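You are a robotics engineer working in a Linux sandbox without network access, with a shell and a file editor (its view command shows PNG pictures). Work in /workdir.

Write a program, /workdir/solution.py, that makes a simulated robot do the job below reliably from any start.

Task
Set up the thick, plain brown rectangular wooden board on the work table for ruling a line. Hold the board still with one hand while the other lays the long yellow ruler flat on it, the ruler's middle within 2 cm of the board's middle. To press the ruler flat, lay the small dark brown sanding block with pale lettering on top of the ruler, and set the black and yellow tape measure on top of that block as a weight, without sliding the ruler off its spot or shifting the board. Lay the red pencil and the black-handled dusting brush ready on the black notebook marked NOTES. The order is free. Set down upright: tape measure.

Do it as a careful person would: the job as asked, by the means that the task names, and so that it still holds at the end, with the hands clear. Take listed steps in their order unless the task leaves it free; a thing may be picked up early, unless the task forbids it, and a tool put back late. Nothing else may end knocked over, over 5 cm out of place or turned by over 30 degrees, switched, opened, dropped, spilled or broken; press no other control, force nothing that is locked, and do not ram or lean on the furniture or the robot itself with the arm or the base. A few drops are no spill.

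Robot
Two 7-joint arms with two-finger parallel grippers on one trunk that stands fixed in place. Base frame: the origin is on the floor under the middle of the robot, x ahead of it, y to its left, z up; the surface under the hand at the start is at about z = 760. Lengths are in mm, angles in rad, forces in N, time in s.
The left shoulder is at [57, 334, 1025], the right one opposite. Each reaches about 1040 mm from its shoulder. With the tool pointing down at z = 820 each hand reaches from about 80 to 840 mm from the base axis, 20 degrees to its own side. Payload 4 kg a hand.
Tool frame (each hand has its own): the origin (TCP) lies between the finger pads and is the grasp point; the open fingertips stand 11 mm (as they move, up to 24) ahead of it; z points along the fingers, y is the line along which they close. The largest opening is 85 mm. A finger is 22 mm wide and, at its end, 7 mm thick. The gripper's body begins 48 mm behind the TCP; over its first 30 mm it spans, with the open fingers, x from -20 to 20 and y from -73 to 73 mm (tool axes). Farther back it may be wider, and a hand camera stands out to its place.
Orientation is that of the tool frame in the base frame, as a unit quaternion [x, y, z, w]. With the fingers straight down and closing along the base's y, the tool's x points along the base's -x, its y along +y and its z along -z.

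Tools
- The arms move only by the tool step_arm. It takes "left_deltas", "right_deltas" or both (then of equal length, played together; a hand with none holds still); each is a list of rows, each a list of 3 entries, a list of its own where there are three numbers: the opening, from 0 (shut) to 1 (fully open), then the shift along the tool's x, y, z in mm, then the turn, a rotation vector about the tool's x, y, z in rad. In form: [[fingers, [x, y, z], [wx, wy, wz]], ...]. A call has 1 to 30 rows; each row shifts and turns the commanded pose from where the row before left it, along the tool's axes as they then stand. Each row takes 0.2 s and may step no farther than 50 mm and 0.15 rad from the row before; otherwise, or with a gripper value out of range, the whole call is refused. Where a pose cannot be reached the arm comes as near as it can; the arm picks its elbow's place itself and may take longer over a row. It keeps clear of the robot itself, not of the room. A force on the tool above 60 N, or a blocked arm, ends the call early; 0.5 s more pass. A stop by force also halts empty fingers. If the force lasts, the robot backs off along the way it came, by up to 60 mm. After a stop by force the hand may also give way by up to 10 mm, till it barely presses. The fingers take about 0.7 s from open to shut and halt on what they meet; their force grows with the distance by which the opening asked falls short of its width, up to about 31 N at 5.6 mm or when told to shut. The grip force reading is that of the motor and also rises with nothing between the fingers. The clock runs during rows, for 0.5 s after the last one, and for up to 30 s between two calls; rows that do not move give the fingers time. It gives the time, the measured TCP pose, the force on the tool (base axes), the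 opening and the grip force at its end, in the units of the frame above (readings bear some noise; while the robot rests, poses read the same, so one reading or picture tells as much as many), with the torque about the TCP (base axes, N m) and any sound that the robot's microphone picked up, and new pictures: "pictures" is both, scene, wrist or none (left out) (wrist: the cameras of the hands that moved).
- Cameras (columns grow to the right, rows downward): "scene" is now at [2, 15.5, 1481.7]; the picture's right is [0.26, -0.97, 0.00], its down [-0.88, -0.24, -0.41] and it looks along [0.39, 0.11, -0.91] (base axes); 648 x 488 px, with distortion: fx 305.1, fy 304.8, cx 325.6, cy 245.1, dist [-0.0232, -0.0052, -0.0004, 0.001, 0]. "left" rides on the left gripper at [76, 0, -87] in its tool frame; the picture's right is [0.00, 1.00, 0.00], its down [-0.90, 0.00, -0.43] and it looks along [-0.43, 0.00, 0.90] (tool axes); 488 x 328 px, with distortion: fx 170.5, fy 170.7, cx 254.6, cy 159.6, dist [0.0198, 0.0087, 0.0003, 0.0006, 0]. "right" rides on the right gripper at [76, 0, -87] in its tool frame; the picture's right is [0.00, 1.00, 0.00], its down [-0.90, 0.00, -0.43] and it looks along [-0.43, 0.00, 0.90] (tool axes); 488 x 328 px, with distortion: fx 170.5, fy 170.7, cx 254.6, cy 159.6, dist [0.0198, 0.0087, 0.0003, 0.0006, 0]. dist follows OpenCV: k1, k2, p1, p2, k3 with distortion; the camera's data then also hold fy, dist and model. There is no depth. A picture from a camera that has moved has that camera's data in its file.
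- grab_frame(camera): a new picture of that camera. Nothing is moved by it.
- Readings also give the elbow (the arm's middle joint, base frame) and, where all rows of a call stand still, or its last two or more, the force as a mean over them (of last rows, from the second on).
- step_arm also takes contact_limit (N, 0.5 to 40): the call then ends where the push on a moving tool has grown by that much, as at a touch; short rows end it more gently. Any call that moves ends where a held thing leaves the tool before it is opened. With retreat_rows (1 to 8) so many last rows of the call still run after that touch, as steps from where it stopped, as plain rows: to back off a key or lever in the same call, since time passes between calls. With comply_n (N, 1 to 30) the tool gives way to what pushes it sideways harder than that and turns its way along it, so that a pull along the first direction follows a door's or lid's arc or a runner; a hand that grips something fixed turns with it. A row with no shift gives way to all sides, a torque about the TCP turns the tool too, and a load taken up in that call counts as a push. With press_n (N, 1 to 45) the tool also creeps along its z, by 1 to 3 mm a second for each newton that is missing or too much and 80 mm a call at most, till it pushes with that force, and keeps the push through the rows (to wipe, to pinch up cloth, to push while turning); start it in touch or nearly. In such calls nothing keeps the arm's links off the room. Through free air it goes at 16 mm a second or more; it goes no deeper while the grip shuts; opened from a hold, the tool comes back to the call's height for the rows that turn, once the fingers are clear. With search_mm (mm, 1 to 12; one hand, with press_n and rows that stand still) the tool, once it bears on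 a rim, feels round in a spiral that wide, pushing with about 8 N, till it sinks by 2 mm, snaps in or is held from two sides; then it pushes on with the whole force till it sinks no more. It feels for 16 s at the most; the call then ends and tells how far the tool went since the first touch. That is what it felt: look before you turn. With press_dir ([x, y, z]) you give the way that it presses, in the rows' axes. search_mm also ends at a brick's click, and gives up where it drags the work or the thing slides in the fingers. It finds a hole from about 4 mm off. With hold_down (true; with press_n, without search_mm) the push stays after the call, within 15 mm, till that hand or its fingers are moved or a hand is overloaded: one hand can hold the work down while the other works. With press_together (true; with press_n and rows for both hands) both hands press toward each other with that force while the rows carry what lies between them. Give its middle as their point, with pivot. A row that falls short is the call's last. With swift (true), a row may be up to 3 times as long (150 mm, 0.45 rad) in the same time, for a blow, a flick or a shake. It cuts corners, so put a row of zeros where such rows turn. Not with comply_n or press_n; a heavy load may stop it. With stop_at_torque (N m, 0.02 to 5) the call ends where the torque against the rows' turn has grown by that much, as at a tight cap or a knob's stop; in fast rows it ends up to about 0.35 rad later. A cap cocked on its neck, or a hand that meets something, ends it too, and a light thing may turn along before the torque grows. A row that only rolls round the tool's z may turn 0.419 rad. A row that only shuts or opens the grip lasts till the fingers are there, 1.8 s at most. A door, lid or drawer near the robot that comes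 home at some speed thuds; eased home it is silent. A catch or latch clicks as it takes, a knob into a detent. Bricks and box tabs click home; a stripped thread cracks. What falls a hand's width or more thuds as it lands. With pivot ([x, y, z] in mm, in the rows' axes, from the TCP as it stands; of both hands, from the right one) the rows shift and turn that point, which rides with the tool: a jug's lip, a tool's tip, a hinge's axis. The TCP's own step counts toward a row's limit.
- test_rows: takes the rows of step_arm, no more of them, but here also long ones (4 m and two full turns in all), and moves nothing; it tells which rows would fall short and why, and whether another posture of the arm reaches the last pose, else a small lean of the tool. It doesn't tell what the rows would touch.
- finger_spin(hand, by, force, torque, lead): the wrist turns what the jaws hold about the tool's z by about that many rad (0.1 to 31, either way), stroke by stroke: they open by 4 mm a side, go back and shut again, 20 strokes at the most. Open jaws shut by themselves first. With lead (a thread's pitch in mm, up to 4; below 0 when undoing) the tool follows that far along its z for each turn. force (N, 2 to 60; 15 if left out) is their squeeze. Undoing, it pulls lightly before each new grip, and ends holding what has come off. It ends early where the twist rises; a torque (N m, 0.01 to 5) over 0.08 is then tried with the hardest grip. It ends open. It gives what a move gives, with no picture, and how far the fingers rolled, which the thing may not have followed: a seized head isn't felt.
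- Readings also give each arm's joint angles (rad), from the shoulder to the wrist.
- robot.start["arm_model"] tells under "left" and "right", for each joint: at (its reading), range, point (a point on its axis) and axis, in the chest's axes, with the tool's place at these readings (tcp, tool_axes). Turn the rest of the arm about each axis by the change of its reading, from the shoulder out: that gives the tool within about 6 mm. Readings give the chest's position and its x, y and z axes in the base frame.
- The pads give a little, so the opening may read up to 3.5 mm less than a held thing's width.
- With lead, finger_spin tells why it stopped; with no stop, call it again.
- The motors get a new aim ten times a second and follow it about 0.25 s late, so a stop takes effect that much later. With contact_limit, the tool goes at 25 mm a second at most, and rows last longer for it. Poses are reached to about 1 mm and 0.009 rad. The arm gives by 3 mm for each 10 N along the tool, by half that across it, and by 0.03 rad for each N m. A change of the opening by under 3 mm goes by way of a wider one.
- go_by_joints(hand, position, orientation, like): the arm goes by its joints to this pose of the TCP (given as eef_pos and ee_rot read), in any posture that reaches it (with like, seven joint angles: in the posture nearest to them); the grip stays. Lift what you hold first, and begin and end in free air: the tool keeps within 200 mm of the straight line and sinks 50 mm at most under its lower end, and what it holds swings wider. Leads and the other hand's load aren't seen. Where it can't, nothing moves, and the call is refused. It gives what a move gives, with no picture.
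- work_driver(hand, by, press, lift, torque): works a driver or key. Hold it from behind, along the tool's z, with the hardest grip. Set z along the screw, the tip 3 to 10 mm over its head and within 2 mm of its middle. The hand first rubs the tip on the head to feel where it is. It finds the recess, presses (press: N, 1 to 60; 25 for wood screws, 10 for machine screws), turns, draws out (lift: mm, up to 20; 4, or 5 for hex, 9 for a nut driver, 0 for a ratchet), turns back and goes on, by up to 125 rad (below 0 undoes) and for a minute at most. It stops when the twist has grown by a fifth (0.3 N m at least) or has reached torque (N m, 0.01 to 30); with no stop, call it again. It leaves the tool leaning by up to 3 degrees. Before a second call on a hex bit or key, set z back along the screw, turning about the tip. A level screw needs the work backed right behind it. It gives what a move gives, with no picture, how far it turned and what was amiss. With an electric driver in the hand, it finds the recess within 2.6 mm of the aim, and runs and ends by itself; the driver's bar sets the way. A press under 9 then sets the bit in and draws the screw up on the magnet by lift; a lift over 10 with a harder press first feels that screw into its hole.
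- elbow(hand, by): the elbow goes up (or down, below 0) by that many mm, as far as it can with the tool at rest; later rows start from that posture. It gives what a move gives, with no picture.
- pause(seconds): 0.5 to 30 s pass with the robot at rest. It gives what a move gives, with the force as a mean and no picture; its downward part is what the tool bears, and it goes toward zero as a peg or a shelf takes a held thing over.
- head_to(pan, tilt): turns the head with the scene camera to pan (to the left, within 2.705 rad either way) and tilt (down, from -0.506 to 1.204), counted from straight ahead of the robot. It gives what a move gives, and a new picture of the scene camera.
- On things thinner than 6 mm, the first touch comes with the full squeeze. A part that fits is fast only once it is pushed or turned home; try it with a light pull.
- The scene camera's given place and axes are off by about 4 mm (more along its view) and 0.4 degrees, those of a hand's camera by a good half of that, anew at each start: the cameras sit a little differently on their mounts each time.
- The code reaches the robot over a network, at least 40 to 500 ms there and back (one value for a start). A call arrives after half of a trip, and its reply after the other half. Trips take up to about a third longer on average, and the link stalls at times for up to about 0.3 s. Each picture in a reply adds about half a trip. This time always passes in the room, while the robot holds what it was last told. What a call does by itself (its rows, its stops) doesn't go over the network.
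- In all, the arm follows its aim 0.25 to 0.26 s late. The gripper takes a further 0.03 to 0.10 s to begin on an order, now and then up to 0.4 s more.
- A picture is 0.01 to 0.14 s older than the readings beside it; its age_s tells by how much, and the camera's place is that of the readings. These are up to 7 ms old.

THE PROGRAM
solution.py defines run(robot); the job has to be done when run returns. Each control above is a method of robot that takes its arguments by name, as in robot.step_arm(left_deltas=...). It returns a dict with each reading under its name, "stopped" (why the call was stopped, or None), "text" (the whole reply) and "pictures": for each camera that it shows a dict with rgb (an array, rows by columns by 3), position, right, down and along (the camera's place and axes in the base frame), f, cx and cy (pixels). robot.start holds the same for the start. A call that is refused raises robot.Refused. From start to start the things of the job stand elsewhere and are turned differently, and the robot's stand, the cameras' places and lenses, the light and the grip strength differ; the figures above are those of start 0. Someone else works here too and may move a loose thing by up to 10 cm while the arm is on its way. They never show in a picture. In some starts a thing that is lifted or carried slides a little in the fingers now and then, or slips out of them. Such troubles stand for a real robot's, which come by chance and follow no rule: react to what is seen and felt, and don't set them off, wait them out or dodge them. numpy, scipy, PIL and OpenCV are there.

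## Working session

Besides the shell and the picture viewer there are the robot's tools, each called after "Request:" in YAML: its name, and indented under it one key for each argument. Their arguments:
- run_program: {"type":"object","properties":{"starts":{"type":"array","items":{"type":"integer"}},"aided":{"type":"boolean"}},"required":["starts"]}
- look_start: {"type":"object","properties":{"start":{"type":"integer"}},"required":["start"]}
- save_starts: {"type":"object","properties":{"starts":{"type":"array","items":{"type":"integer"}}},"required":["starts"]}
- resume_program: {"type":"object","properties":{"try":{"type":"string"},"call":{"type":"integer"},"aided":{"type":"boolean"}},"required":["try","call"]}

Start 0 reads:
clock: 0.0
left_eef_pos: [462.8, 284.6, 1038.0]
left_ee_rot: [0.0, 1.0, 0.0, 0.001]
left_contact_force: [0.3, 0.6, -1.1]
left_torque: [0.03, -0.01, 0.02]
left_width: 85.1
left_grasp_force: 0.0
left_joint angles: [-0.651, 0.461, -1.141, 1.574, 0.424, 1.379, 2.608]
left_elbow: [198.3, 445.6, 1404.5]
right_eef_pos: [502.3, -207.5, 977.0]
right_ee_rot: [0.001, 1.0, 0.0, 0.001]
right_contact_force: [1.1, 0.0, 0.1]
right_torque: [-0.03, -0.02, 0.01]
right_width: 85.3
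right_grasp_force: 0.1
right_joint angles: [-0.267, 0.559, -0.859, 1.538, 0.438, 1.246, 2.484]
right_elbow: [271.7, -397.0, 1384.8]
chest position: [0.1, 0.2, 1024.6]
chest axes: [[1.0, -0.0002, 0.0], [0.0002, 1.0, 0.0], [0.0, 0.0, 1.0]]
head pan, tilt: [0.262, 1.15]
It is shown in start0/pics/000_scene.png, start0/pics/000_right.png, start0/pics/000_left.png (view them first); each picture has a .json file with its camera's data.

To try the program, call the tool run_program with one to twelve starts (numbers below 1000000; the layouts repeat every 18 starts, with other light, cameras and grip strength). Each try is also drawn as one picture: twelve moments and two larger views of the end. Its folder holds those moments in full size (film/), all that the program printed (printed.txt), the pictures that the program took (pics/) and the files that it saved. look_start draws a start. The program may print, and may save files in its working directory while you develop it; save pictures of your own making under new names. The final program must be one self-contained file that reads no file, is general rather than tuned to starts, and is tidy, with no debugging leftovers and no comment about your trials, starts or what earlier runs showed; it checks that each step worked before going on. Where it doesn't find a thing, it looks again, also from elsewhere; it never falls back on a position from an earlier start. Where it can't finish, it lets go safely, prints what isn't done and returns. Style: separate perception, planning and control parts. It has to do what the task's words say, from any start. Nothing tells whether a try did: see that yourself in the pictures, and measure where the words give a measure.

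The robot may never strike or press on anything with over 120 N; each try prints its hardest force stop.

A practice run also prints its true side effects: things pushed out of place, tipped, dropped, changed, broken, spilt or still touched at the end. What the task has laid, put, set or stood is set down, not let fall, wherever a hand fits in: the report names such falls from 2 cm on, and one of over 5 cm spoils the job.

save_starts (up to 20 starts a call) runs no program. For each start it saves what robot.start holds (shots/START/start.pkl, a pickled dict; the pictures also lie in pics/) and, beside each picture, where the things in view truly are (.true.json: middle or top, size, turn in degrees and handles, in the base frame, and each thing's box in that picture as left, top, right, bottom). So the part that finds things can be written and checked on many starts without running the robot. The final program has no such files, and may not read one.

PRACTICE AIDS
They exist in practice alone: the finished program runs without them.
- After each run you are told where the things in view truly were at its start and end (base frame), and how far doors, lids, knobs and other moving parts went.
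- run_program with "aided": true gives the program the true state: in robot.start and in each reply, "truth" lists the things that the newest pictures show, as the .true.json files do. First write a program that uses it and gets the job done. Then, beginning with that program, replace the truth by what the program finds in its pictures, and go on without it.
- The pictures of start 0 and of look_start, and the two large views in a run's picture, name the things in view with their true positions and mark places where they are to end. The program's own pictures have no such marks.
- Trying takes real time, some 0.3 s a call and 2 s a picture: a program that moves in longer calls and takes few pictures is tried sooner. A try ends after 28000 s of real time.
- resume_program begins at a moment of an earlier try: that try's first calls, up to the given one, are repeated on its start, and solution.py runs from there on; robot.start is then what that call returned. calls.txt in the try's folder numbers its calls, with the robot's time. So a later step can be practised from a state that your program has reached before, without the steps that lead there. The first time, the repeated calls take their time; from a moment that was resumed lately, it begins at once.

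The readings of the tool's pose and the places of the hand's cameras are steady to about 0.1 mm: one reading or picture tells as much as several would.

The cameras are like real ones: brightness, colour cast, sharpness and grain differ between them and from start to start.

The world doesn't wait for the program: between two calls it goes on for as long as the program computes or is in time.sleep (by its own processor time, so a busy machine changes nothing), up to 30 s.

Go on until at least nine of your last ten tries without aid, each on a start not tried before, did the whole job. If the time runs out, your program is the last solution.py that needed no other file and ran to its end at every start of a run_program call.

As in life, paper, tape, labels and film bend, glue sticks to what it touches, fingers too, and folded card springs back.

```bash
cd /workdir; ls -laR . | head -50; cat start0/pics/*.json; nproc; free -g; python3 -V; pip list 2>/dev/null
```

```text
.:
total 16
drwxr-xr-x  4 agent agent 4096 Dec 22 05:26 .
drwxr-xr-x 22 root  root  4096 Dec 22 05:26 ..
drwxr-xr-x  2 agent agent 4096 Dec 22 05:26 pics
drwxr-xr-x  3 agent agent 4096 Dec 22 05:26 start0

./pics:
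total 8
drwxr-xr-x 2 agent agent 4096 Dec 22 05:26 .
drwxr-xr-x 4 agent agent 4096 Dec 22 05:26 ..

./start0:
total 12
drwxr-xr-x 3 agent agent 4096 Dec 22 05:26 .
drwxr-xr-x 4 agent agent 4096 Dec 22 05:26 ..
drwxr-xr-x 2 agent agent 4096 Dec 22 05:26 pics

./start0/pics:
total 956
drwxr-xr-x 2 agent agent   4096 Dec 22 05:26 .
drwxr-xr-x 3 agent agent   4096 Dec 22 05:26 ..
-rw-r--r-- 1 agent agent    267 Jan  1  1970 000_left.json
-rw-r--r-- 1 agent agent 266264 Jan  1  1970 000_left.png
-rw-r--r-- 1 agent agent    270 Jan  1  1970 000_right.json
-rw-r--r-- 1 agent agent 226530 Jan  1  1970 000_right.png
-rw-r--r-- 1 agent agent    271 Jan  1  1970 000_scene.json
-rw-r--r-- 1 agent agent 458161 Jan  1  1970 000_scene.png
{"position": [387.0, 284.1, 1124.5], "right": [-0.0007, 1.0, 0.0012], "down": [0.9014, 0.0, 0.4329], "along": [0.4329, 0.0015, -0.9014], "f": 170.5, "cx": 254.6, "cy": 159.6, "fy": 170.7, "dist": [0.0198, 0.0087, 0.0003, 0.0006, 0], "model": "radial", "age_s": 0.021}{"position": [426.8, -208.4, 1064.3], "right": [0.0005, 1.0, 0.0025], "down": [0.9016, -0.0015, 0.4326], "along": [0.4326, 0.002, -0.9016], "f": 170.5, "cx": 254.6, "cy": 159.6, "fy": 170.7, "dist": [0.0198, 0.0087, 0.0003, 0.0006, 0], "model": "radial", "age_s": 0.041}{"position": [2.0, 15.5, 1481.7], "right": [0.2586, -0.966, 0.0], "down": [-0.8821, -0.2361, -0.4076], "along": [0.3937, 0.1054, -0.9132], "f": 305.1, "cx": 325.6, "cy": 245.1, "fy": 304.8, "dist": [-0.0232, -0.0052, -0.0004, 0.001, 0], "model": "radial", "age_s": 0.038}2
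               total        used        free      shared  buff/cache   available
Mem:               3           0           3           0           0           3
Swap:              0           0           0
Python 3.13.15
```

View /workdir/start0/pics/000_scene.png

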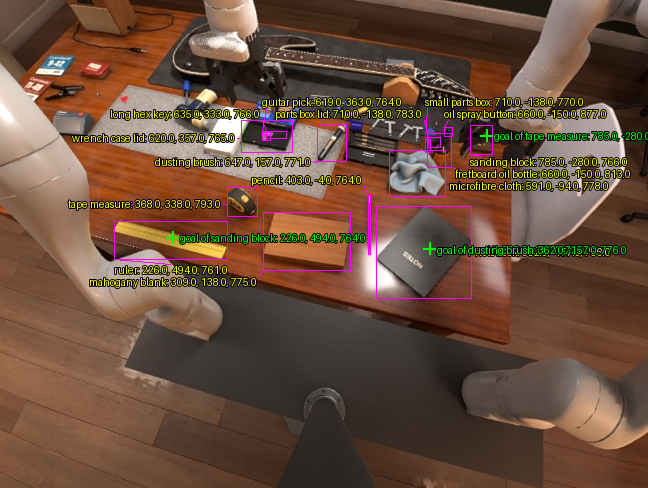

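View /workdir/start0/pics/000_right.png

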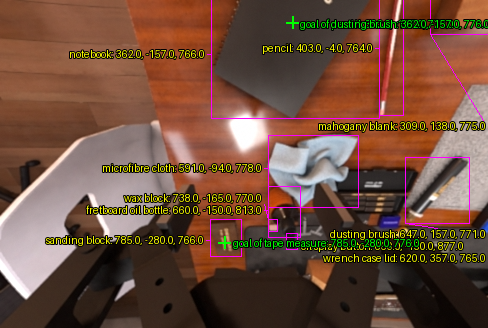

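View /workdir/start0/pics/000_left.png

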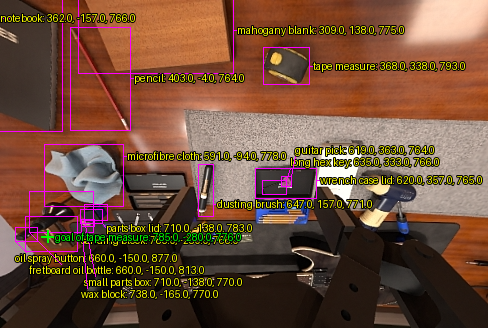

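Request:
save_starts:
  starts: [0,1,2,3,4,5,6,7,8,9,10,11,12,13,14,15,16,17]

```text
shots/0: start.pkl, pics/000_scene.true.json, pics/000_right.true.json, pics/000_left.true.json
shots/1: start.pkl, pics/000_scene.true.json, pics/000_right.true.json, pics/000_left.true.json
shots/2: start.pkl, pics/000_scene.true.json, pics/000_right.true.json, pics/000_left.true.json
shots/3: start.pkl, pics/000_scene.true.json, pics/000_right.true.json, pics/000_left.true.json
shots/4: start.pkl, pics/000_scene.true.json, pics/000_right.true.json, pics/000_left.true.json
shots/5: start.pkl, pics/000_scene.true.json, pics/000_right.true.json, pics/000_left.true.json
shots/6: start.pkl, pics/000_scene.true.json, pics/000_right.true.json, pics/000_left.true.json
shots/7: start.pkl, pics/000_scene.true.json, pics/000_right.true.json, pics/000_left.true.json
shots/8: start.pkl, pics/000_scene.true.json, pics/000_right.true.json, pics/000_left.true.json
shots/9: start.pkl, pics/000_scene.true.json, pics/000_right.true.json, pics/000_left.true.json
shots/10: start.pkl, pics/000_scene.true.json, pics/000_right.true.json, pics/000_left.true.json
shots/11: start.pkl, pics/000_scene.true.json, pics/000_right.true.json, pics/000_left.true.json
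shots/12: start.pkl, pics/000_scene.true.json, pics/000_right.true.json, pics/000_left.true.json
shots/13: start.pkl, pics/000_scene.true.json, pics/000_right.true.json, pics/000_left.true.json
shots/14: start.pkl, pics/000_scene.true.json, pics/000_right.true.json, pics/000_left.true.json
shots/15: start.pkl, pics/000_scene.true.json, pics/000_right.true.json, pics/000_left.true.json
shots/16: start.pkl, pics/000_scene.true.json, pics/000_right.true.json, pics/000_left.true.json
shots/17: start.pkl, pics/000_scene.true.json, pics/000_right.true.json, pics/000_left.true.json
```

```bash
cd /workdir; mkdir -p dev view; cat > dev/summ.py <<'E'
import json,pickle,glob,sys
import numpy as np
for s in range(18):
    st=pickle.load(open(f'shots/{s}/start.pkl','rb'))
    T={}
    for c in ['scene','left','right']:
        for t in json.load(open(f'shots/{s}/pics/000_{c}.true.json'))['things']:
            T.setdefault(t['name'],t)
    print('---',s,st['left_eef_pos'],st['right_eef_pos'],st['head pan, tilt'],st['pictures']['scene']['position'],st['pictures']['scene']['f'], st['pictures']['left']['f'])
    for n in ['mahogany blank','ruler','sanding block','tape measure','pencil','dusting brush','notebook']:
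        t=T.get(n)
        print('   ',n, None if t is None else (t['centre'],t['size'],t['yaw'],t['tilt'],t['foot_top_z']))
    print('    others',[n for n in T if n not in ['mahogany blank','ruler','sanding block','tape measure','pencil','dusting brush','notebook']])
E
python3 dev/summ.py
python3 - <<'E'
import cv2,numpy as np
for k in range(3):
    ims=[cv2.imread(f'/workdir/shots/{s}/pics/000_scene.png') for s in range(k*6,k*6+6)]
    for i,im in enumerate(ims): cv2.putText(im,str(k*6+i),(5,480),0,1,(0,255,0),2)
    cv2.imwrite(f'/workdir/view/m{k}.png',np.vstack([np.hstack(ims[:3]),np.hstack(ims[3:])]))
E
```

```text
--- 0 [462.8, 284.6, 1038.0] [502.3, -207.5, 977.0] [0.262, 1.15] [   2.    15.5 1481.7] 305.1 170.5
    mahogany blank ([309.0, 138.0, 775.0], [200.0, 120.0, 30.0], -85.0, 0, [760.0, 790.0])
    ruler ([226.0, 494.0, 761.0], [312.0, 34.0, 3.0], -90.0, 0, [760.0, 763.0])
    sanding block ([785.0, -280.0, 766.0], [60.0, 110.0, 13.0], -86.0, 0, [760.0, 773.0])
    tape measure ([368.0, 338.0, 793.0], [72.0, 32.0, 67.0], -111.0, 1, [760.0, 827.0])
    pencil ([403.0, -4.0, 764.0], [172.0, 8.0, 8.0], -169.0, 0, [760.0, 768.0])
    dusting brush ([647.0, 157.0, 771.0], [155.0, 24.0, 24.0], -15.0, 1, [759.0, 784.0])
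    notebook ([362.0, -157.0, 766.0], [155.0, 210.0, 13.0], 61.0, 0, [760.0, 773.0])
    others ['oil spray button', 'fretboard oil bottle', 'microfibre cloth', 'parts box lid', 'small parts box', 'wax block', 'wrench case lid', 'long hex key', 'guitar pick']
--- 1 [521.8, 151.4, 977.6] [456.3, -295.3, 1057.0] [0.148, 0.885] [  20.3   11.4 1500. ] 286.1 170.5
    mahogany blank ([469.0, 110.0, 775.0], [200.0, 120.0, 30.0], 96.0, 0, [760.0, 790.0])
    ruler ([418.0, 381.0, 761.0], [312.0, 34.0, 3.0], -90.0, 0, [760.0, 763.0])
    sanding block ([885.0, -430.0, 766.0], [60.0, 110.0, 13.0], -86.0, 0, [760.0, 773.0])
    tape measure ([338.0, 209.0, 793.0], [72.0, 32.0, 67.0], -166.0, 1, [760.0, 827.0])
    pencil ([384.0, -145.0, 764.0], [172.0, 8.0, 8.0], 2.0, 0, [760.0, 768.0])
    dusting brush ([747.0, 7.0, 771.0], [155.0, 24.0, 24.0], -15.0, 1, [759.0, 784.0])
    notebook ([434.0, -281.0, 766.0], [155.0, 210.0, 13.0], -107.0, 0, [760.0, 773.0])
    others ['wrench case lid', 'guitar pick', 'long hex key', 'sanitiser lid', 'long hex bit', 'sanitiser box', 'sanitiser start button']
--- 2 [429.7, 163.8, 1067.4] [522.3, -150.2, 1031.1] [0.251, 0.995] [  12.4   17.6 1491.9] 336.7 170.5
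    mahogany blank ([330.0, 80.0, 775.0], [200.0, 120.0, 30.0], -90.0, 0, [760.0, 790.0])
    ruler ([306.0, 521.0, 761.0], [312.0, 34.0, 3.0], -90.0, 0, [760.0, 763.0])
    sanding block ([785.0, -330.0, 766.0], [60.0, 110.0, 13.0], -86.0, 0, [760.0, 773.0])
    tape measure ([340.0, 241.0, 793.0], [72.0, 32.0, 67.0], -81.0, 1, [760.0, 827.0])
    pencil ([201.0, 149.0, 764.0], [172.0, 8.0, 8.0], 92.0, 0, [760.0, 768.0])
    dusting brush ([647.0, 107.0, 771.0], [155.0, 24.0, 24.0], -15.0, 1, [759.0, 784.0])
    notebook ([344.0, -209.0, 766.0], [155.0, 210.0, 13.0], -55.0, 0, [760.0, 773.0])
    others ['oil spray button', 'microfibre cloth', 'fretboard oil bottle', 'parts box lid', 'file case lid', 'small parts box', 'nut file', 'file case', 'wax block']
--- 3 [434.9, 149.9, 1063.7] [507.4, -293.6, 1040.4] [0.192, 1.145] [   3.4   11.6 1482.1] 280.9 170.5
    mahogany blank ([283.0, 84.0, 775.0], [200.0, 120.0, 30.0], 1.0, 0, [760.0, 790.0])
    ruler ([276.0, 382.0, 761.0], [312.0, 34.0, 3.0], -90.0, 0, [760.0, 763.0])
    sanding block ([785.0, -330.0, 766.0], [60.0, 110.0, 13.0], -86.0, 0, [760.0, 773.0])
    tape measure ([212.0, 235.0, 793.0], [72.0, 32.0, 67.0], 170.0, 1, [760.0, 827.0])
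    pencil ([275.0, -40.0, 764.0], [172.0, 8.0, 8.0], 174.0, 0, [760.0, 768.0])
    dusting brush ([647.0, 107.0, 771.0], [155.0, 24.0, 24.0], -15.0, 1, [759.0, 784.0])
    notebook ([330.0, -205.0, 766.0], [155.0, 210.0, 13.0], -77.0, 0, [760.0, 773.0])
    others ['oil spray button', 'fretboard oil bottle', 'microfibre cloth', 'parts box lid', 'small parts box', 'wax block', 'long hex key', 'wrench case lid', 'file case lid']
--- 4 [355.8, 702.4, 982.5] [434.3, -151.1, 1066.8] [0.295, 1.136] [   2.5   17.8 1482.7] 320.0 170.5
    mahogany blank ([269.0, 179.0, 775.0], [200.0, 120.0, 30.0], 7.0, 0, [760.0, 790.0])
    ruler ([289.0, 564.0, 761.0], [312.0, 34.0, 3.0], -90.0, 0, [760.0, 763.0])
    sanding block ([785.0, -280.0, 766.0], [60.0, 110.0, 13.0], -86.0, 0, [760.0, 773.0])
    tape measure ([395.0, 425.0, 793.0], [72.0, 32.0, 67.0], -5.0, 1, [760.0, 827.0])
    pencil ([381.0, -37.0, 764.0], [172.0, 8.0, 8.0], 94.0, 0, [760.0, 768.0])
    dusting brush ([647.0, 157.0, 771.0], [155.0, 24.0, 24.0], -15.0, 1, [759.0, 784.0])
    notebook ([258.0, -150.0, 766.0], [155.0, 210.0, 13.0], 13.0, 0, [760.0, 773.0])
    others ['oil spray button', 'microfibre cloth', 'fretboard oil bottle', 'winder chuck', 'tuner power button', 'grey table runner', 'bench tuner', 'string winder', 'sanitiser lid']
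--- 5 [501.0, 210.7, 978.2] [521.1, -154.6, 976.5] [0.37, 1.056] [   6.1   24.1 1487.7] 274.8 170.5
    mahogany blank ([336.0, 160.0, 775.0], [200.0, 120.0, 30.0], -172.0, 0, [760.0, 790.0])
    ruler ([246.0, 437.0, 761.0], [312.0, 34.0, 3.0], -90.0, 0, [760.0, 763.0])
    sanding block ([835.0, -280.0, 766.0], [60.0, 110.0, 13.0], -86.0, 0, [760.0, 773.0])
    tape measure ([450.0, 424.0, 793.0], [72.0, 32.0, 67.0], -36.0, 1, [760.0, 827.0])
    pencil ([326.0, -71.0, 764.0], [172.0, 8.0, 8.0], 78.0, 0, [760.0, 768.0])
    dusting brush ([697.0, 157.0, 771.0], [155.0, 24.0, 24.0], -15.0, 1, [759.0, 784.0])
    notebook ([454.0, -151.0, 766.0], [155.0, 210.0, 13.0], -9.0, 0, [760.0, 773.0])
    others ['oil spray button', 'microfibre cloth', 'fretboard oil bottle', 'long hex key', 'parts box lid', 'wrench case lid', 'guitar pick', 'small parts box', 'long hex bit']
--- 6 [551.9, 298.1, 985.4] [522.7, -147.4, 988.9] [0.302, 1.155] [1.1000e+00 1.7800e+01 1.4815e+03] 327.8 170.5
    mahogany blank ([312.0, 95.0, 775.0], [200.0, 120.0, 30.0], 12.0, 0, [760.0, 790.0])
    ruler ([351.0, 556.0, 761.0], [312.0, 34.0, 3.0], -90.0, 0, [760.0, 763.0])
    sanding block ([785.0, -280.0, 766.0], [60.0, 110.0, 13.0], -86.0, 0, [760.0, 773.0])
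    tape measure ([331.0, 243.0, 793.0], [72.0, 32.0, 67.0], -41.0, 1, [760.0, 827.0])
    pencil ([401.0, -13.0, 764.0], [172.0, 8.0, 8.0], -179.0, 0, [760.0, 768.0])
    dusting brush ([647.0, 157.0, 771.0], [155.0, 24.0, 24.0], -15.0, 1, [759.0, 784.0])
    notebook ([340.0, -158.0, 766.0], [155.0, 210.0, 13.0], -101.0, 0, [760.0, 773.0])
    others ['oil spray button', 'microfibre cloth', 'fretboard oil bottle', 'long hex key', 'wrench case lid', 'long hex bit', 'guitar pick']
--- 7 [494.2, 226.0, 1037.8] [501.9, -208.4, 987.1] [0.276, 1.023] [  10.3   18.8 1489.9] 283.1 170.5
    mahogany blank ([330.0, 80.0, 775.0], [200.0, 120.0, 30.0], -90.0, 0, [760.0, 790.0])
    ruler ([283.0, 403.0, 761.0], [312.0, 34.0, 3.0], -90.0, 0, [760.0, 763.0])
    sanding block ([785.0, -330.0, 766.0], [60.0, 110.0, 13.0], -86.0, 0, [760.0, 773.0])
    tape measure ([389.0, 353.0, 793.0], [72.0, 32.0, 67.0], -156.0, 1, [760.0, 827.0])
    pencil ([224.0, -57.0, 764.0], [172.0, 8.0, 8.0], 98.0, 0, [760.0, 768.0])
    dusting brush ([647.0, 107.0, 771.0], [155.0, 24.0, 24.0], -15.0, 1, [759.0, 784.0])
    notebook ([370.0, -192.0, 766.0], [155.0, 210.0, 13.0], 88.0, 0, [760.0, 773.0])
    others ['oil spray button', 'microfibre cloth', 'fretboard oil bottle', 'parts box lid', 'small parts box', 'long hex key', 'wrench case lid', 'guitar pick', 'long hex bit']
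--- 8 [393.1, 665.0, 984.2] [522.2, -149.6, 966.2] [-0.019, 0.976] [ 1.5900e+01 -1.4000e+00  1.4932e+03] 308.0 170.5
    mahogany blank ([674.0, 152.0, 775.0], [200.0, 120.0, 30.0], -44.0, 0, [760.0, 790.0])
    ruler ([848.0, 497.0, 761.0], [312.0, 34.0, 3.0], -135.0, 0, [760.0, 763.0])
    sanding block ([746.0, -435.0, 766.0], [60.0, 110.0, 13.0], -131.0, 0, [760.0, 773.0])
    tape measure ([682.0, 312.0, 793.0], [72.0, 32.0, 67.0], 173.0, 1, [760.0, 827.0])
    pencil ([566.0, 135.0, 764.0], [172.0, 8.0, 8.0], 139.0, 0, [760.0, 768.0])
    dusting brush ([958.0, -28.0, 771.0], [155.0, 24.0, 24.0], -60.0, 1, [759.0, 784.0])
    notebook ([538.0, -40.0, 766.0], [155.0, 210.0, 13.0], 36.0, 0, [760.0, 773.0])
    others ['oil spray button', 'microfibre cloth', 'fretboard oil bottle', 'file case lid', 'guitar pick', 'gauge wallet', 'file case', 'nut file', 'radius gauge']
--- 9 [479.5, 255.7, 1064.8] [454.2, -72.5, 1025.5] [0.335, 0.967] [  12.4   23.7 1493.8] 312.4 170.5
    mahogany blank ([273.0, 156.0, 775.0], [200.0, 120.0, 30.0], 157.0, 0, [760.0, 790.0])
    ruler ([219.0, 538.0, 761.0], [312.0, 34.0, 3.0], -90.0, 0, [760.0, 763.0])
    sanding block ([785.0, -280.0, 766.0], [60.0, 110.0, 13.0], -86.0, 0, [760.0, 773.0])
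    tape measure ([364.0, 484.0, 793.0], [72.0, 32.0, 67.0], -24.0, 1, [760.0, 827.0])
    pencil ([320.0, -10.0, 764.0], [172.0, 8.0, 8.0], 0.0, 0, [760.0, 768.0])
    dusting brush ([647.0, 157.0, 771.0], [155.0, 24.0, 24.0], -15.0, 1, [759.0, 784.0])
    notebook ([357.0, -157.0, 766.0], [155.0, 210.0, 13.0], -14.0, 0, [760.0, 773.0])
    others ['oil spray button', 'microfibre cloth', 'fretboard oil bottle', 'file case lid', 'long hex key', 'wrench case lid', 'guitar pick', 'long hex bit']
--- 10 [438.2, 139.6, 1059.8] [532.3, -355.6, 1017.5] [0.199, 1.063] [   9.    13.1 1487.3] 323.7 170.5
    mahogany blank ([385.0, 44.0, 775.0], [200.0, 120.0, 30.0], 81.0, 0, [760.0, 790.0])
    ruler ([309.0, 332.0, 761.0], [312.0, 34.0, 3.0], -90.0, 0, [760.0, 763.0])
    sanding block ([885.0, -430.0, 766.0], [60.0, 110.0, 13.0], -86.0, 0, [760.0, 773.0])
    tape measure ([439.0, 317.0, 793.0], [72.0, 32.0, 67.0], -107.0, 1, [760.0, 827.0])
    pencil ([299.0, -206.0, 764.0], [172.0, 8.0, 8.0], -94.0, 0, [760.0, 768.0])
    dusting brush ([747.0, 7.0, 771.0], [155.0, 24.0, 24.0], -15.0, 1, [759.0, 784.0])
    notebook ([490.0, -216.0, 766.0], [155.0, 210.0, 13.0], 33.0, 0, [760.0, 773.0])
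    others ['oil spray button', 'microfibre cloth', 'fretboard oil bottle', 'parts box lid', 'small parts box', 'wax block', 'file case lid', 'wrench case lid', 'guitar pick']
--- 11 [530.9, 115.5, 1025.3] [518.4, -352.5, 969.7] [0.248, 1.045] [   9.4   16.5 1488.5] 281.6 170.5
    mahogany blank ([309.0, 38.0, 775.0], [200.0, 120.0, 30.0], -1.0, 0, [760.0, 790.0])
    ruler ([427.0, 482.0, 761.0], [312.0, 34.0, 3.0], -90.0, 0, [760.0, 763.0])
    sanding block ([785.0, -380.0, 766.0], [60.0, 110.0, 13.0], -86.0, 0, [760.0, 773.0])
    tape measure ([369.0, 193.0, 793.0], [72.0, 32.0, 67.0], 30.0, 1, [760.0, 827.0])
    pencil ([217.0, -165.0, 764.0], [172.0, 8.0, 8.0], 94.0, 0, [760.0, 768.0])
    dusting brush ([647.0, 57.0, 771.0], [155.0, 24.0, 24.0], -15.0, 1, [759.0, 784.0])
    notebook ([370.0, -250.0, 766.0], [155.0, 210.0, 13.0], -164.0, 0, [760.0, 773.0])
    others ['oil spray button', 'fretboard oil bottle', 'microfibre cloth', 'parts box lid', 'long hex key', 'small parts box', 'long hex bit', 'wrench case lid']
--- 12 [439.8, 134.5, 1049.9] [511.2, -184.8, 968.9] [0.241, 0.883] [  19.    18.4 1500.2] 315.7 170.5
    mahogany blank ([416.0, 136.0, 775.0], [200.0, 120.0, 30.0], 78.0, 0, [760.0, 790.0])
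    ruler ([297.0, 269.0, 761.0], [312.0, 34.0, 3.0], -90.0, 0, [760.0, 763.0])
    sanding block ([885.0, -330.0, 766.0], [60.0, 110.0, 13.0], -86.0, 0, [760.0, 773.0])
    tape measure ([361.0, 355.0, 793.0], [72.0, 32.0, 67.0], -68.0, 1, [760.0, 827.0])
    pencil ([296.0, -44.0, 764.0], [172.0, 8.0, 8.0], -102.0, 0, [760.0, 768.0])
    dusting brush ([747.0, 107.0, 771.0], [155.0, 24.0, 24.0], -15.0, 1, [759.0, 784.0])
    notebook ([466.0, -194.0, 766.0], [155.0, 210.0, 13.0], -111.0, 0, [760.0, 773.0])
    others ['microfibre cloth', 'oil spray button', 'fretboard oil bottle', 'file case lid', 'parts box lid', 'small parts box', 'nut file', 'file case']
--- 13 [520.6, 155.8, 1011.1] [468.3, -276.4, 1033.4] [0.3, 1.127] [   3.    18.2 1483.2] 274.7 170.5
    mahogany blank ([414.0, 67.0, 775.0], [200.0, 120.0, 30.0], 153.0, 0, [760.0, 790.0])
    ruler ([438.0, 380.0, 761.0], [312.0, 34.0, 3.0], -90.0, 0, [760.0, 763.0])
    sanding block ([885.0, -330.0, 766.0], [60.0, 110.0, 13.0], -86.0, 0, [760.0, 773.0])
    tape measure ([310.0, 242.0, 793.0], [72.0, 32.0, 67.0], -59.0, 1, [760.0, 827.0])
    pencil ([350.0, -141.0, 764.0], [172.0, 8.0, 8.0], 90.0, 0, [760.0, 768.0])
    dusting brush ([747.0, 107.0, 771.0], [155.0, 24.0, 24.0], -15.0, 1, [759.0, 784.0])
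    notebook ([473.0, -196.0, 766.0], [155.0, 210.0, 13.0], -180.0, 0, [760.0, 773.0])
    others ['oil spray button', 'long hex key', 'wrench case lid', 'guitar pick', 'file case lid', 'microfibre cloth', 'long hex bit']
--- 14 [487.9, 239.4, 1011.6] [446.1, -111.7, 1044.6] [0.26, 1.094] [   5.9   16.4 1485.2] 326.9 170.5
    mahogany blank ([380.0, 80.0, 775.0], [200.0, 120.0, 30.0], -90.0, 0, [760.0, 790.0])
    ruler ([430.0, 577.0, 761.0], [312.0, 34.0, 3.0], -90.0, 0, [760.0, 763.0])
    sanding block ([835.0, -330.0, 766.0], [60.0, 110.0, 13.0], -86.0, 0, [760.0, 773.0])
    tape measure ([416.0, 261.0, 793.0], [72.0, 32.0, 67.0], -180.0, 1, [760.0, 827.0])
    pencil ([267.0, 153.0, 764.0], [172.0, 8.0, 8.0], -99.0, 0, [760.0, 768.0])
    dusting brush ([697.0, 107.0, 771.0], [155.0, 24.0, 24.0], -15.0, 1, [759.0, 784.0])
    notebook ([365.0, -170.0, 766.0], [155.0, 210.0, 13.0], 39.0, 0, [760.0, 773.0])
    others ['wrench case lid', 'long hex key', 'guitar pick', 'oil spray button', 'microfibre cloth', 'long hex bit', 'sanitiser lid']
--- 15 [483.5, 248.0, 992.7] [511.8, -182.8, 1038.0] [0.309, 0.993] [  12.    21.7 1491.2] 308.1 170.5
    mahogany blank ([377.0, 90.0, 775.0], [200.0, 120.0, 30.0], 149.0, 0, [760.0, 790.0])
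    ruler ([316.0, 375.0, 761.0], [312.0, 34.0, 3.0], -90.0, 0, [760.0, 763.0])
    sanding block ([885.0, -330.0, 766.0], [60.0, 110.0, 13.0], -86.0, 0, [760.0, 773.0])
    tape measure ([428.0, 314.0, 793.0], [72.0, 32.0, 67.0], -171.0, 1, [760.0, 827.0])
    pencil ([420.0, -60.0, 764.0], [172.0, 8.0, 8.0], 0.0, 0, [760.0, 768.0])
    dusting brush ([747.0, 107.0, 771.0], [155.0, 24.0, 24.0], -15.0, 1, [759.0, 784.0])
    notebook ([451.0, -203.0, 766.0], [155.0, 210.0, 13.0], -105.0, 0, [760.0, 773.0])
    others ['oil spray button', 'microfibre cloth', 'wrench case lid', 'guitar pick', 'long hex key', 'fretboard oil bottle', 'sanitiser lid', 'long hex bit', 'sanitiser box']
--- 16 [414.2, 199.8, 1074.4] [522.9, -146.7, 1003.5] [0.175, 0.969] [  15.2   12.6 1493.8] 351.9 170.5
    mahogany blank ([380.0, 130.0, 775.0], [200.0, 120.0, 30.0], -90.0, 0, [760.0, 790.0])
    ruler ([278.0, 337.0, 761.0], [312.0, 34.0, 3.0], -90.0, 0, [760.0, 763.0])
    sanding block ([835.0, -280.0, 766.0], [60.0, 110.0, 13.0], -86.0, 0, [760.0, 773.0])
    tape measure ([373.0, 286.0, 793.0], [72.0, 32.0, 67.0], -83.0, 1, [760.0, 827.0])
    pencil ([360.0, -3.0, 764.0], [172.0, 8.0, 8.0], -177.0, 0, [760.0, 768.0])
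    dusting brush ([697.0, 157.0, 771.0], [155.0, 24.0, 24.0], -15.0, 1, [759.0, 784.0])
    notebook ([442.0, -152.0, 766.0], [155.0, 210.0, 13.0], 82.0, 0, [760.0, 773.0])
    others ['oil spray button', 'microfibre cloth', 'fretboard oil bottle', 'parts box lid', 'small parts box', 'file case lid', 'nut file', 'file case', 'gauge wallet']
--- 17 [476.0, 262.1, 1055.0] [520.6, -155.1, 988.4] [0.286, 1.197] [  -1.7   15.9 1479. ] 275.5 170.5
    mahogany blank ([258.0, 194.0, 775.0], [200.0, 120.0, 30.0], 77.0, 0, [760.0, 790.0])
    ruler ([259.0, 567.0, 761.0], [312.0, 34.0, 3.0], -90.0, 0, [760.0, 763.0])
    sanding block ([785.0, -330.0, 766.0], [60.0, 110.0, 13.0], -86.0, 0, [760.0, 773.0])
    tape measure ([347.0, 408.0, 793.0], [72.0, 32.0, 67.0], -54.0, 1, [760.0, 827.0])
    pencil ([245.0, 39.0, 764.0], [172.0, 8.0, 8.0], -170.0, 9, [759.0, 768.0])
    dusting brush ([647.0, 107.0, 771.0], [155.0, 24.0, 24.0], -15.0, 1, [759.0, 784.0])
    notebook ([274.0, -187.0, 766.0], [155.0, 210.0, 13.0], -80.0, 0, [760.0, 773.0])
    others ['oil spray button', 'microfibre cloth', 'fretboard oil bottle', 'parts box lid', 'file case lid', 'small parts box', 'nut file', 'file case', 'wax block']
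```

View /workdir/view/m0.png

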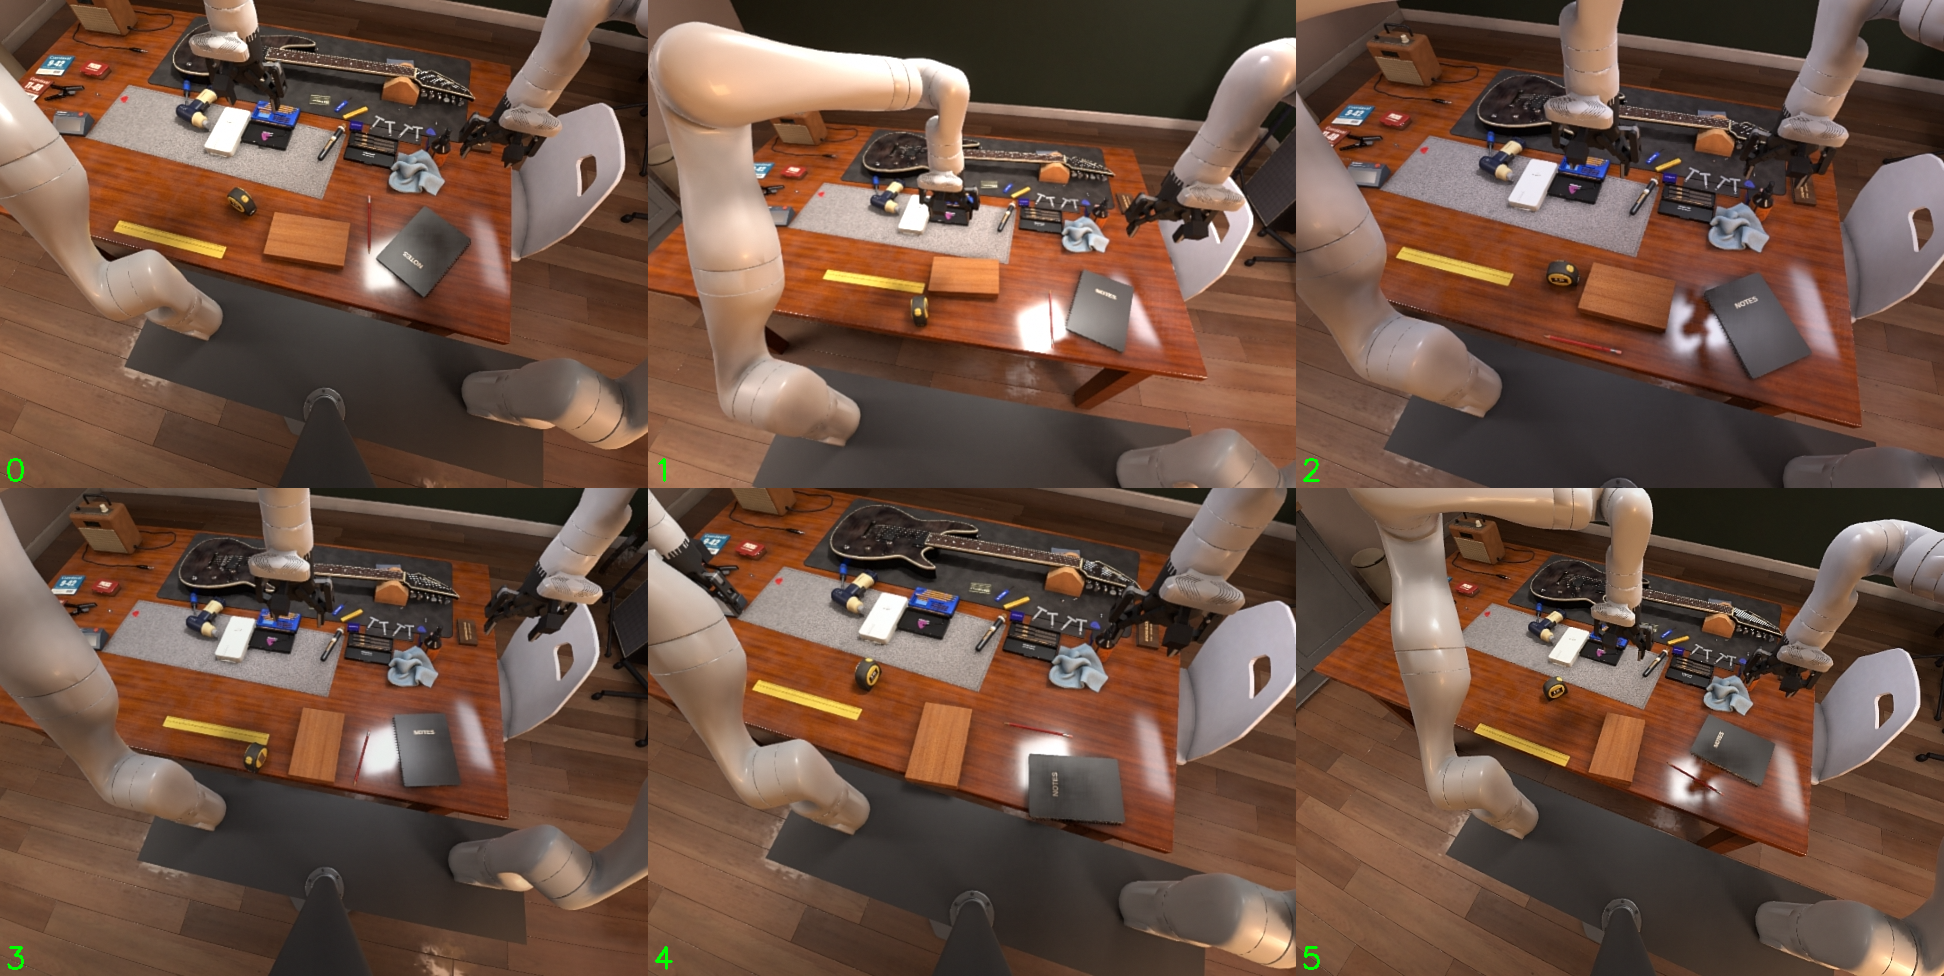

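View /workdir/view/m1.png

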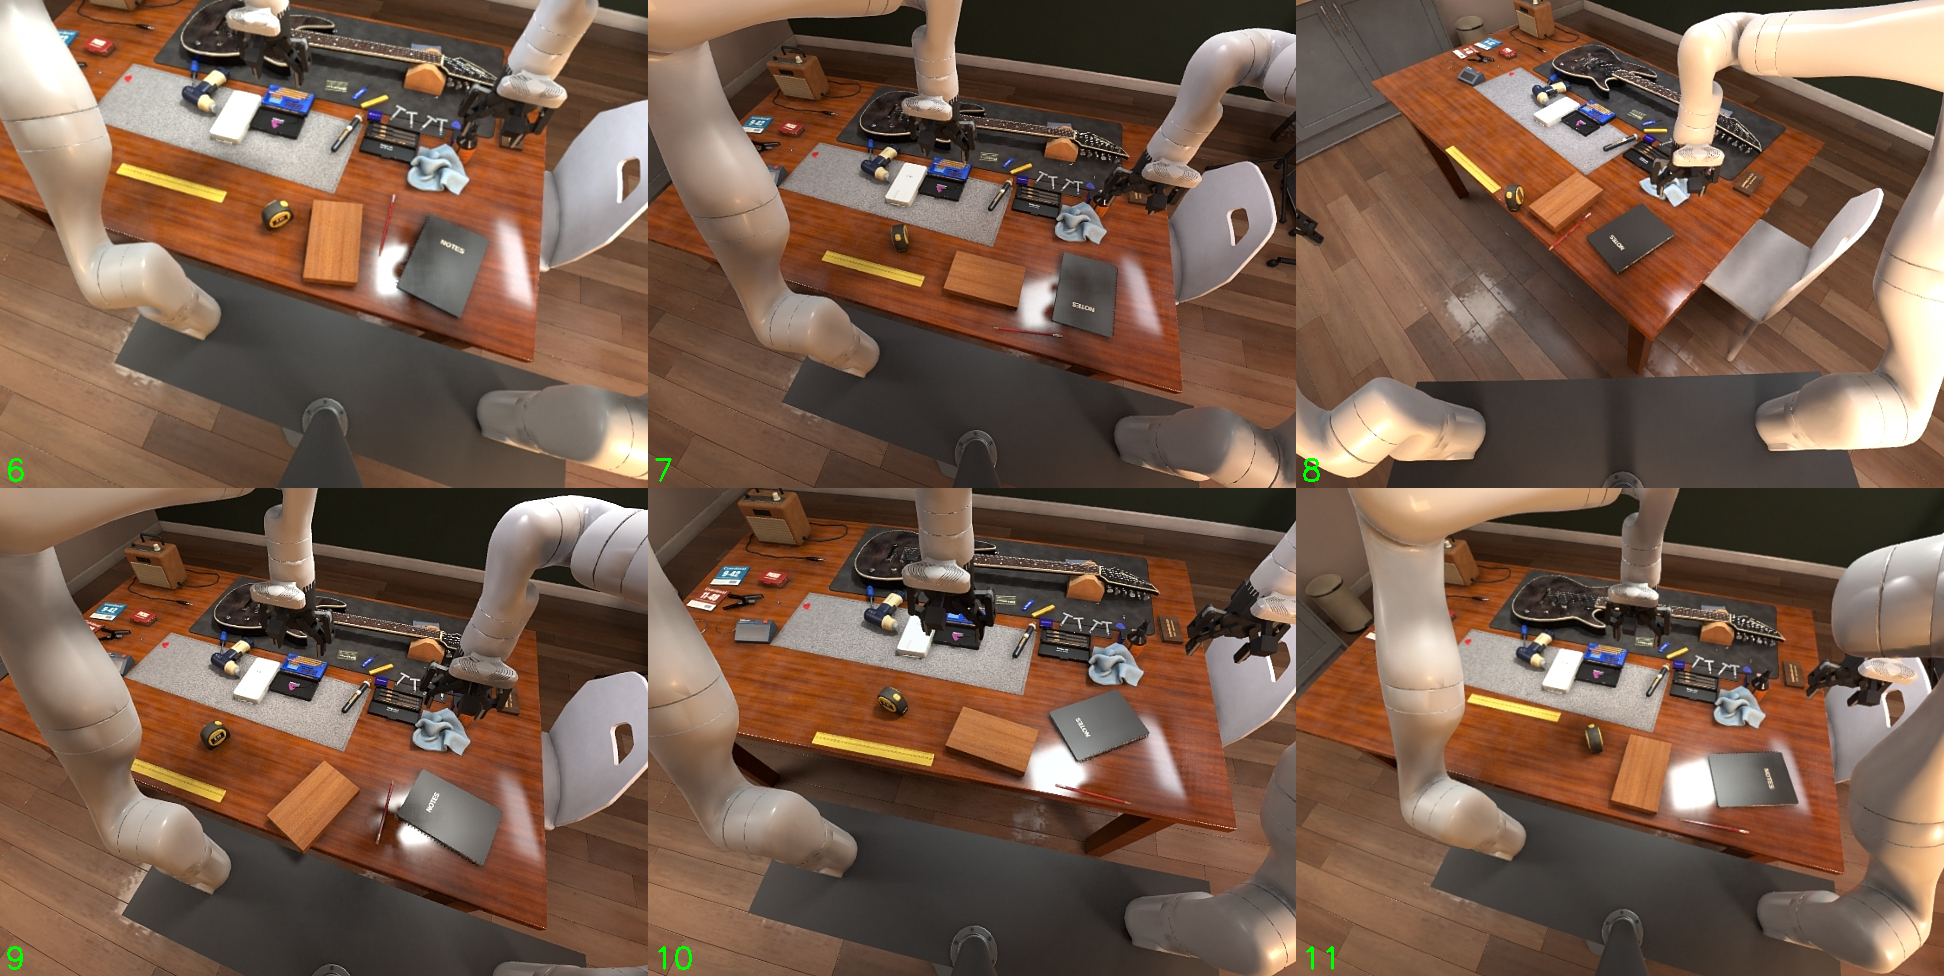

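View /workdir/view/m2.png

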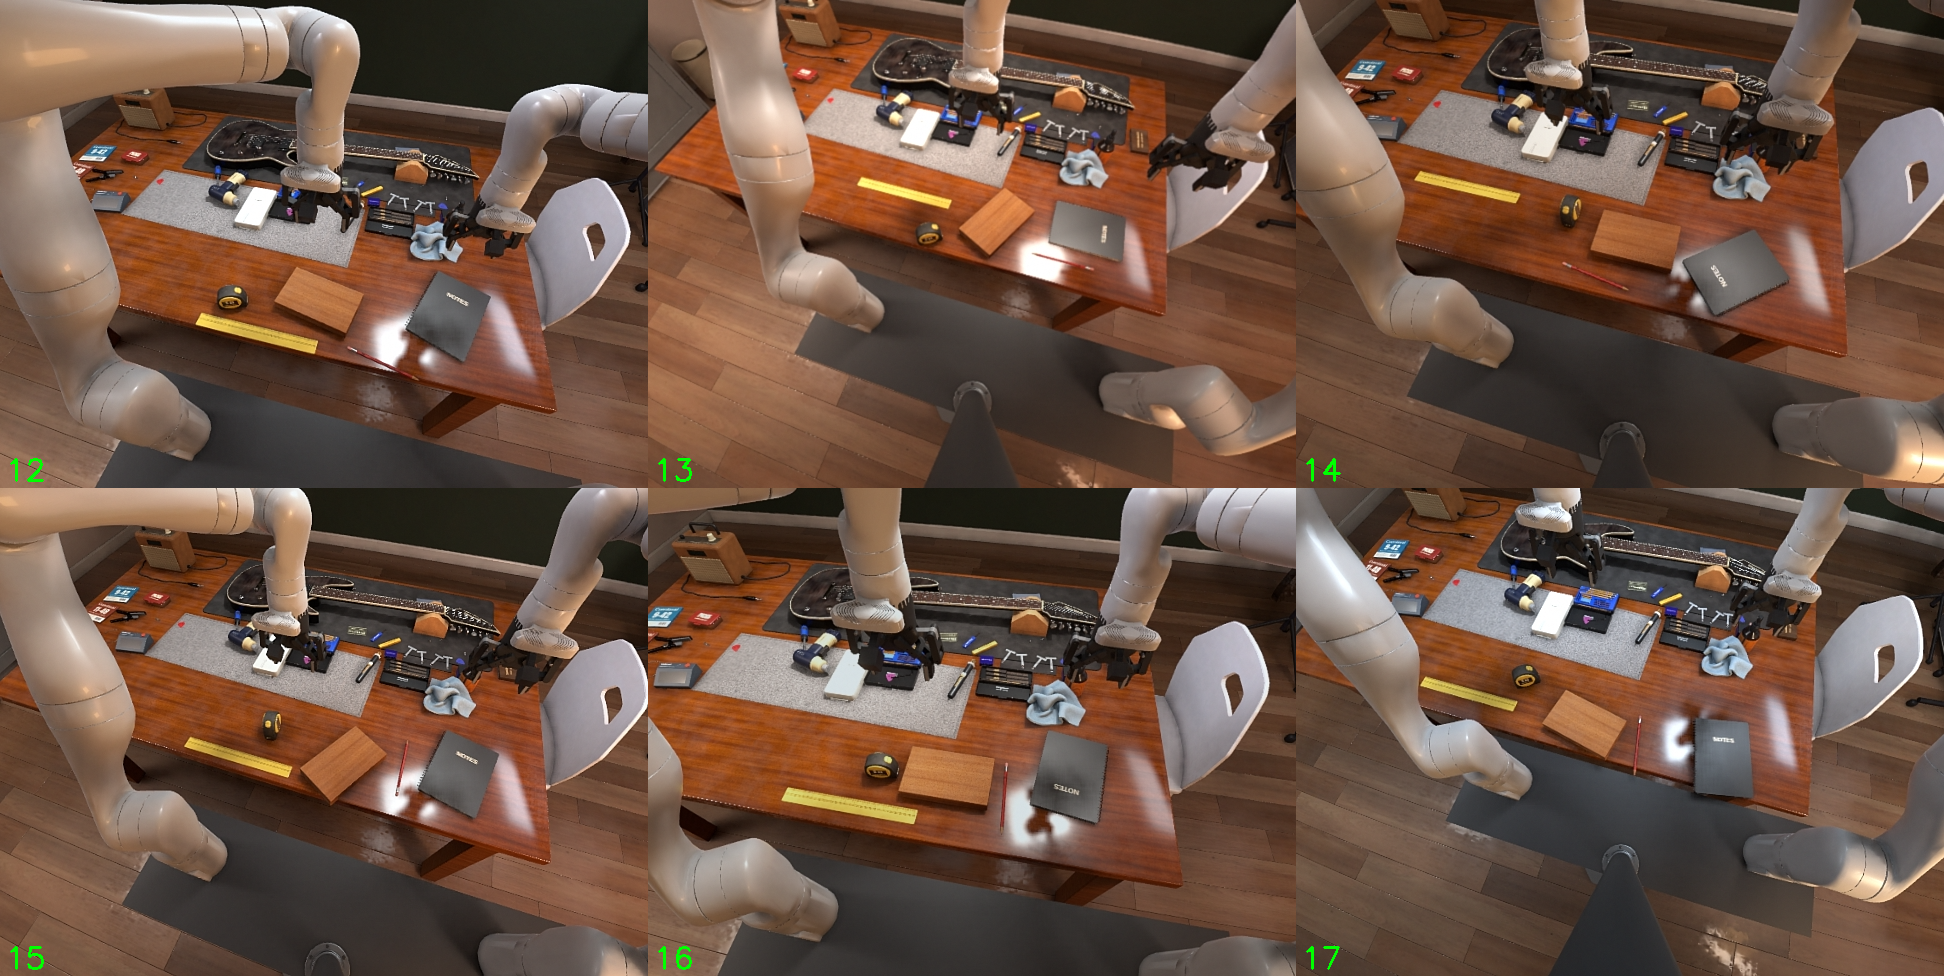

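```bash
cd /workdir; cat > dev/base.py <<'E'
import numpy as np, pickle, cv2, time
from scipy.spatial.transform import Rotation as Rot
def pose(r,h): return np.array(r[h+'_eef_pos'],float), Rot.from_quat(r[h+'_ee_rot']).as_matrix()
def down(yaw): return Rot.from_euler('z',yaw).as_matrix()@np.diag([-1.,1,-1])
def rows(p0,R0,p1,R1,g,step=40,astep=0.12):
    w=Rot.from_matrix(R0.T@R1).as_rotvec()
    n=int(max(1,np.ceil(np.linalg.norm(p1-p0)/step),np.ceil(np.linalg.norm(w)/astep)))
    out=[];R=R0
    for i in range(n):
        out.append([g,(R.T@(p1-p0)/n).tolist(),(w/n).tolist()]); R=R@Rot.from_rotvec(w/n).as_matrix()
    return out
class X:
    def __init__(s,robot): s.robot=robot; s.r=robot.start; s.k=0
    def go(s,h,p,R,g=1.,**kw):
        p0,R0=pose(s.r,h); rr=rows(p0,R0,np.array(p,float),R,g)
        while rr:
            s.r=s.robot.step_arm(**{h+'_deltas':rr[:30]},**kw); rr=rr[30:]
        p1,R1=pose(s.r,h)
        print('go',h,np.round(p),'err',np.round(p1-p,1),np.round(Rot.from_matrix(R1@R.T).as_rotvec(),3),s.r['stopped'],s.r['clock'],s.r[h+'_contact_force'],s.r[h+'_width'])
        return s.r
E
cat dev/base.py > solution.py; cat >> solution.py <<'E'
def run(robot):
    x=X(robot)
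    print([a for a in dir(robot) if not a.startswith('_')])
    print(robot.start.keys())
    r=robot.test_rows(right_deltas=[[1,[-400,0,100],[0,0,0]]]); print(r)
    r=robot.test_rows(right_deltas=[[1,[-100,0,100],[0,0,0]],[1,[0,0,0],[0,0,-1.5]],[1,[0,0,0],[0,0,3]],[1,[0,0,0],[0,0,1.5]]]); print(r)
    r=x.go('right',[403,-4,900],down(0.19),pictures='both'); print(r['text'])
    r=x.go('right',[362,-157,900],down(0),pictures='wrist')
    R=down(0)@Rot.from_euler('y',-0.3).as_matrix()
    print(R)
    r=x.go('right',[600,-280,960],down(0),pictures='wrist')
    r=x.go('right',[750,-280,880],R,pictures='wrist')
    r=x.go('left',[640,157,900],down(-0.26),pictures='wrist')
    r=x.go('left',[640,157,840],down(-0.26),pictures='wrist')
    r=x.go('left',[640,157,920],down(-0.26))
    r=x.go('left',[309,138,920],down(0),pictures='wrist')
    r=x.go('left',[368,338,920],down(-0.3),pictures='wrist')
    r=x.go('left',[368,338,880],down(1.2),pictures='wrist')
    r=x.go('left',[226,494,880],down(1.57),pictures='both'); print(r['text'])
    # finger tip length by touch
    for g in [1.,0.8,0.6,0.45,0.3,0.15,0.]:
        r=x.go('left',[380,520,795],down(1.57),g=g)
        r=robot.step_arm(left_deltas=[[g,[0,0,0],[0,0,0]]]*3)
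        r=robot.step_arm(left_deltas=[[g,[0,0,1],[0,0,0]]]*30,contact_limit=3,pictures='wrist'); x.r=r
        print(g,r['left_width'],r['left_eef_pos'],r['left_contact_force'],r['stopped'],r['clock'])
    print(r['text'])
    r=robot.step_arm(left_deltas=[[g,[0,0,0],[0,0,0]]]*3); print(r['left_eef_pos'],r['left_contact_force'])
    r=robot.step_arm(left_deltas=[[g,[0,0,0],[0,0,0]]]*5,press_n=8,hold_down=True); print(r['text'])
    r=robot.pause(seconds=1); print(r['text']);x.r=r
    r=x.go('left',[380,520,950],down(1.57))
    r=robot.head_to(pan=0,tilt=0.9); print(r['text'])
    r=robot.grab_frame(camera='left'); print(r.keys(), r['text'])
E
```

```text
(no output)
```

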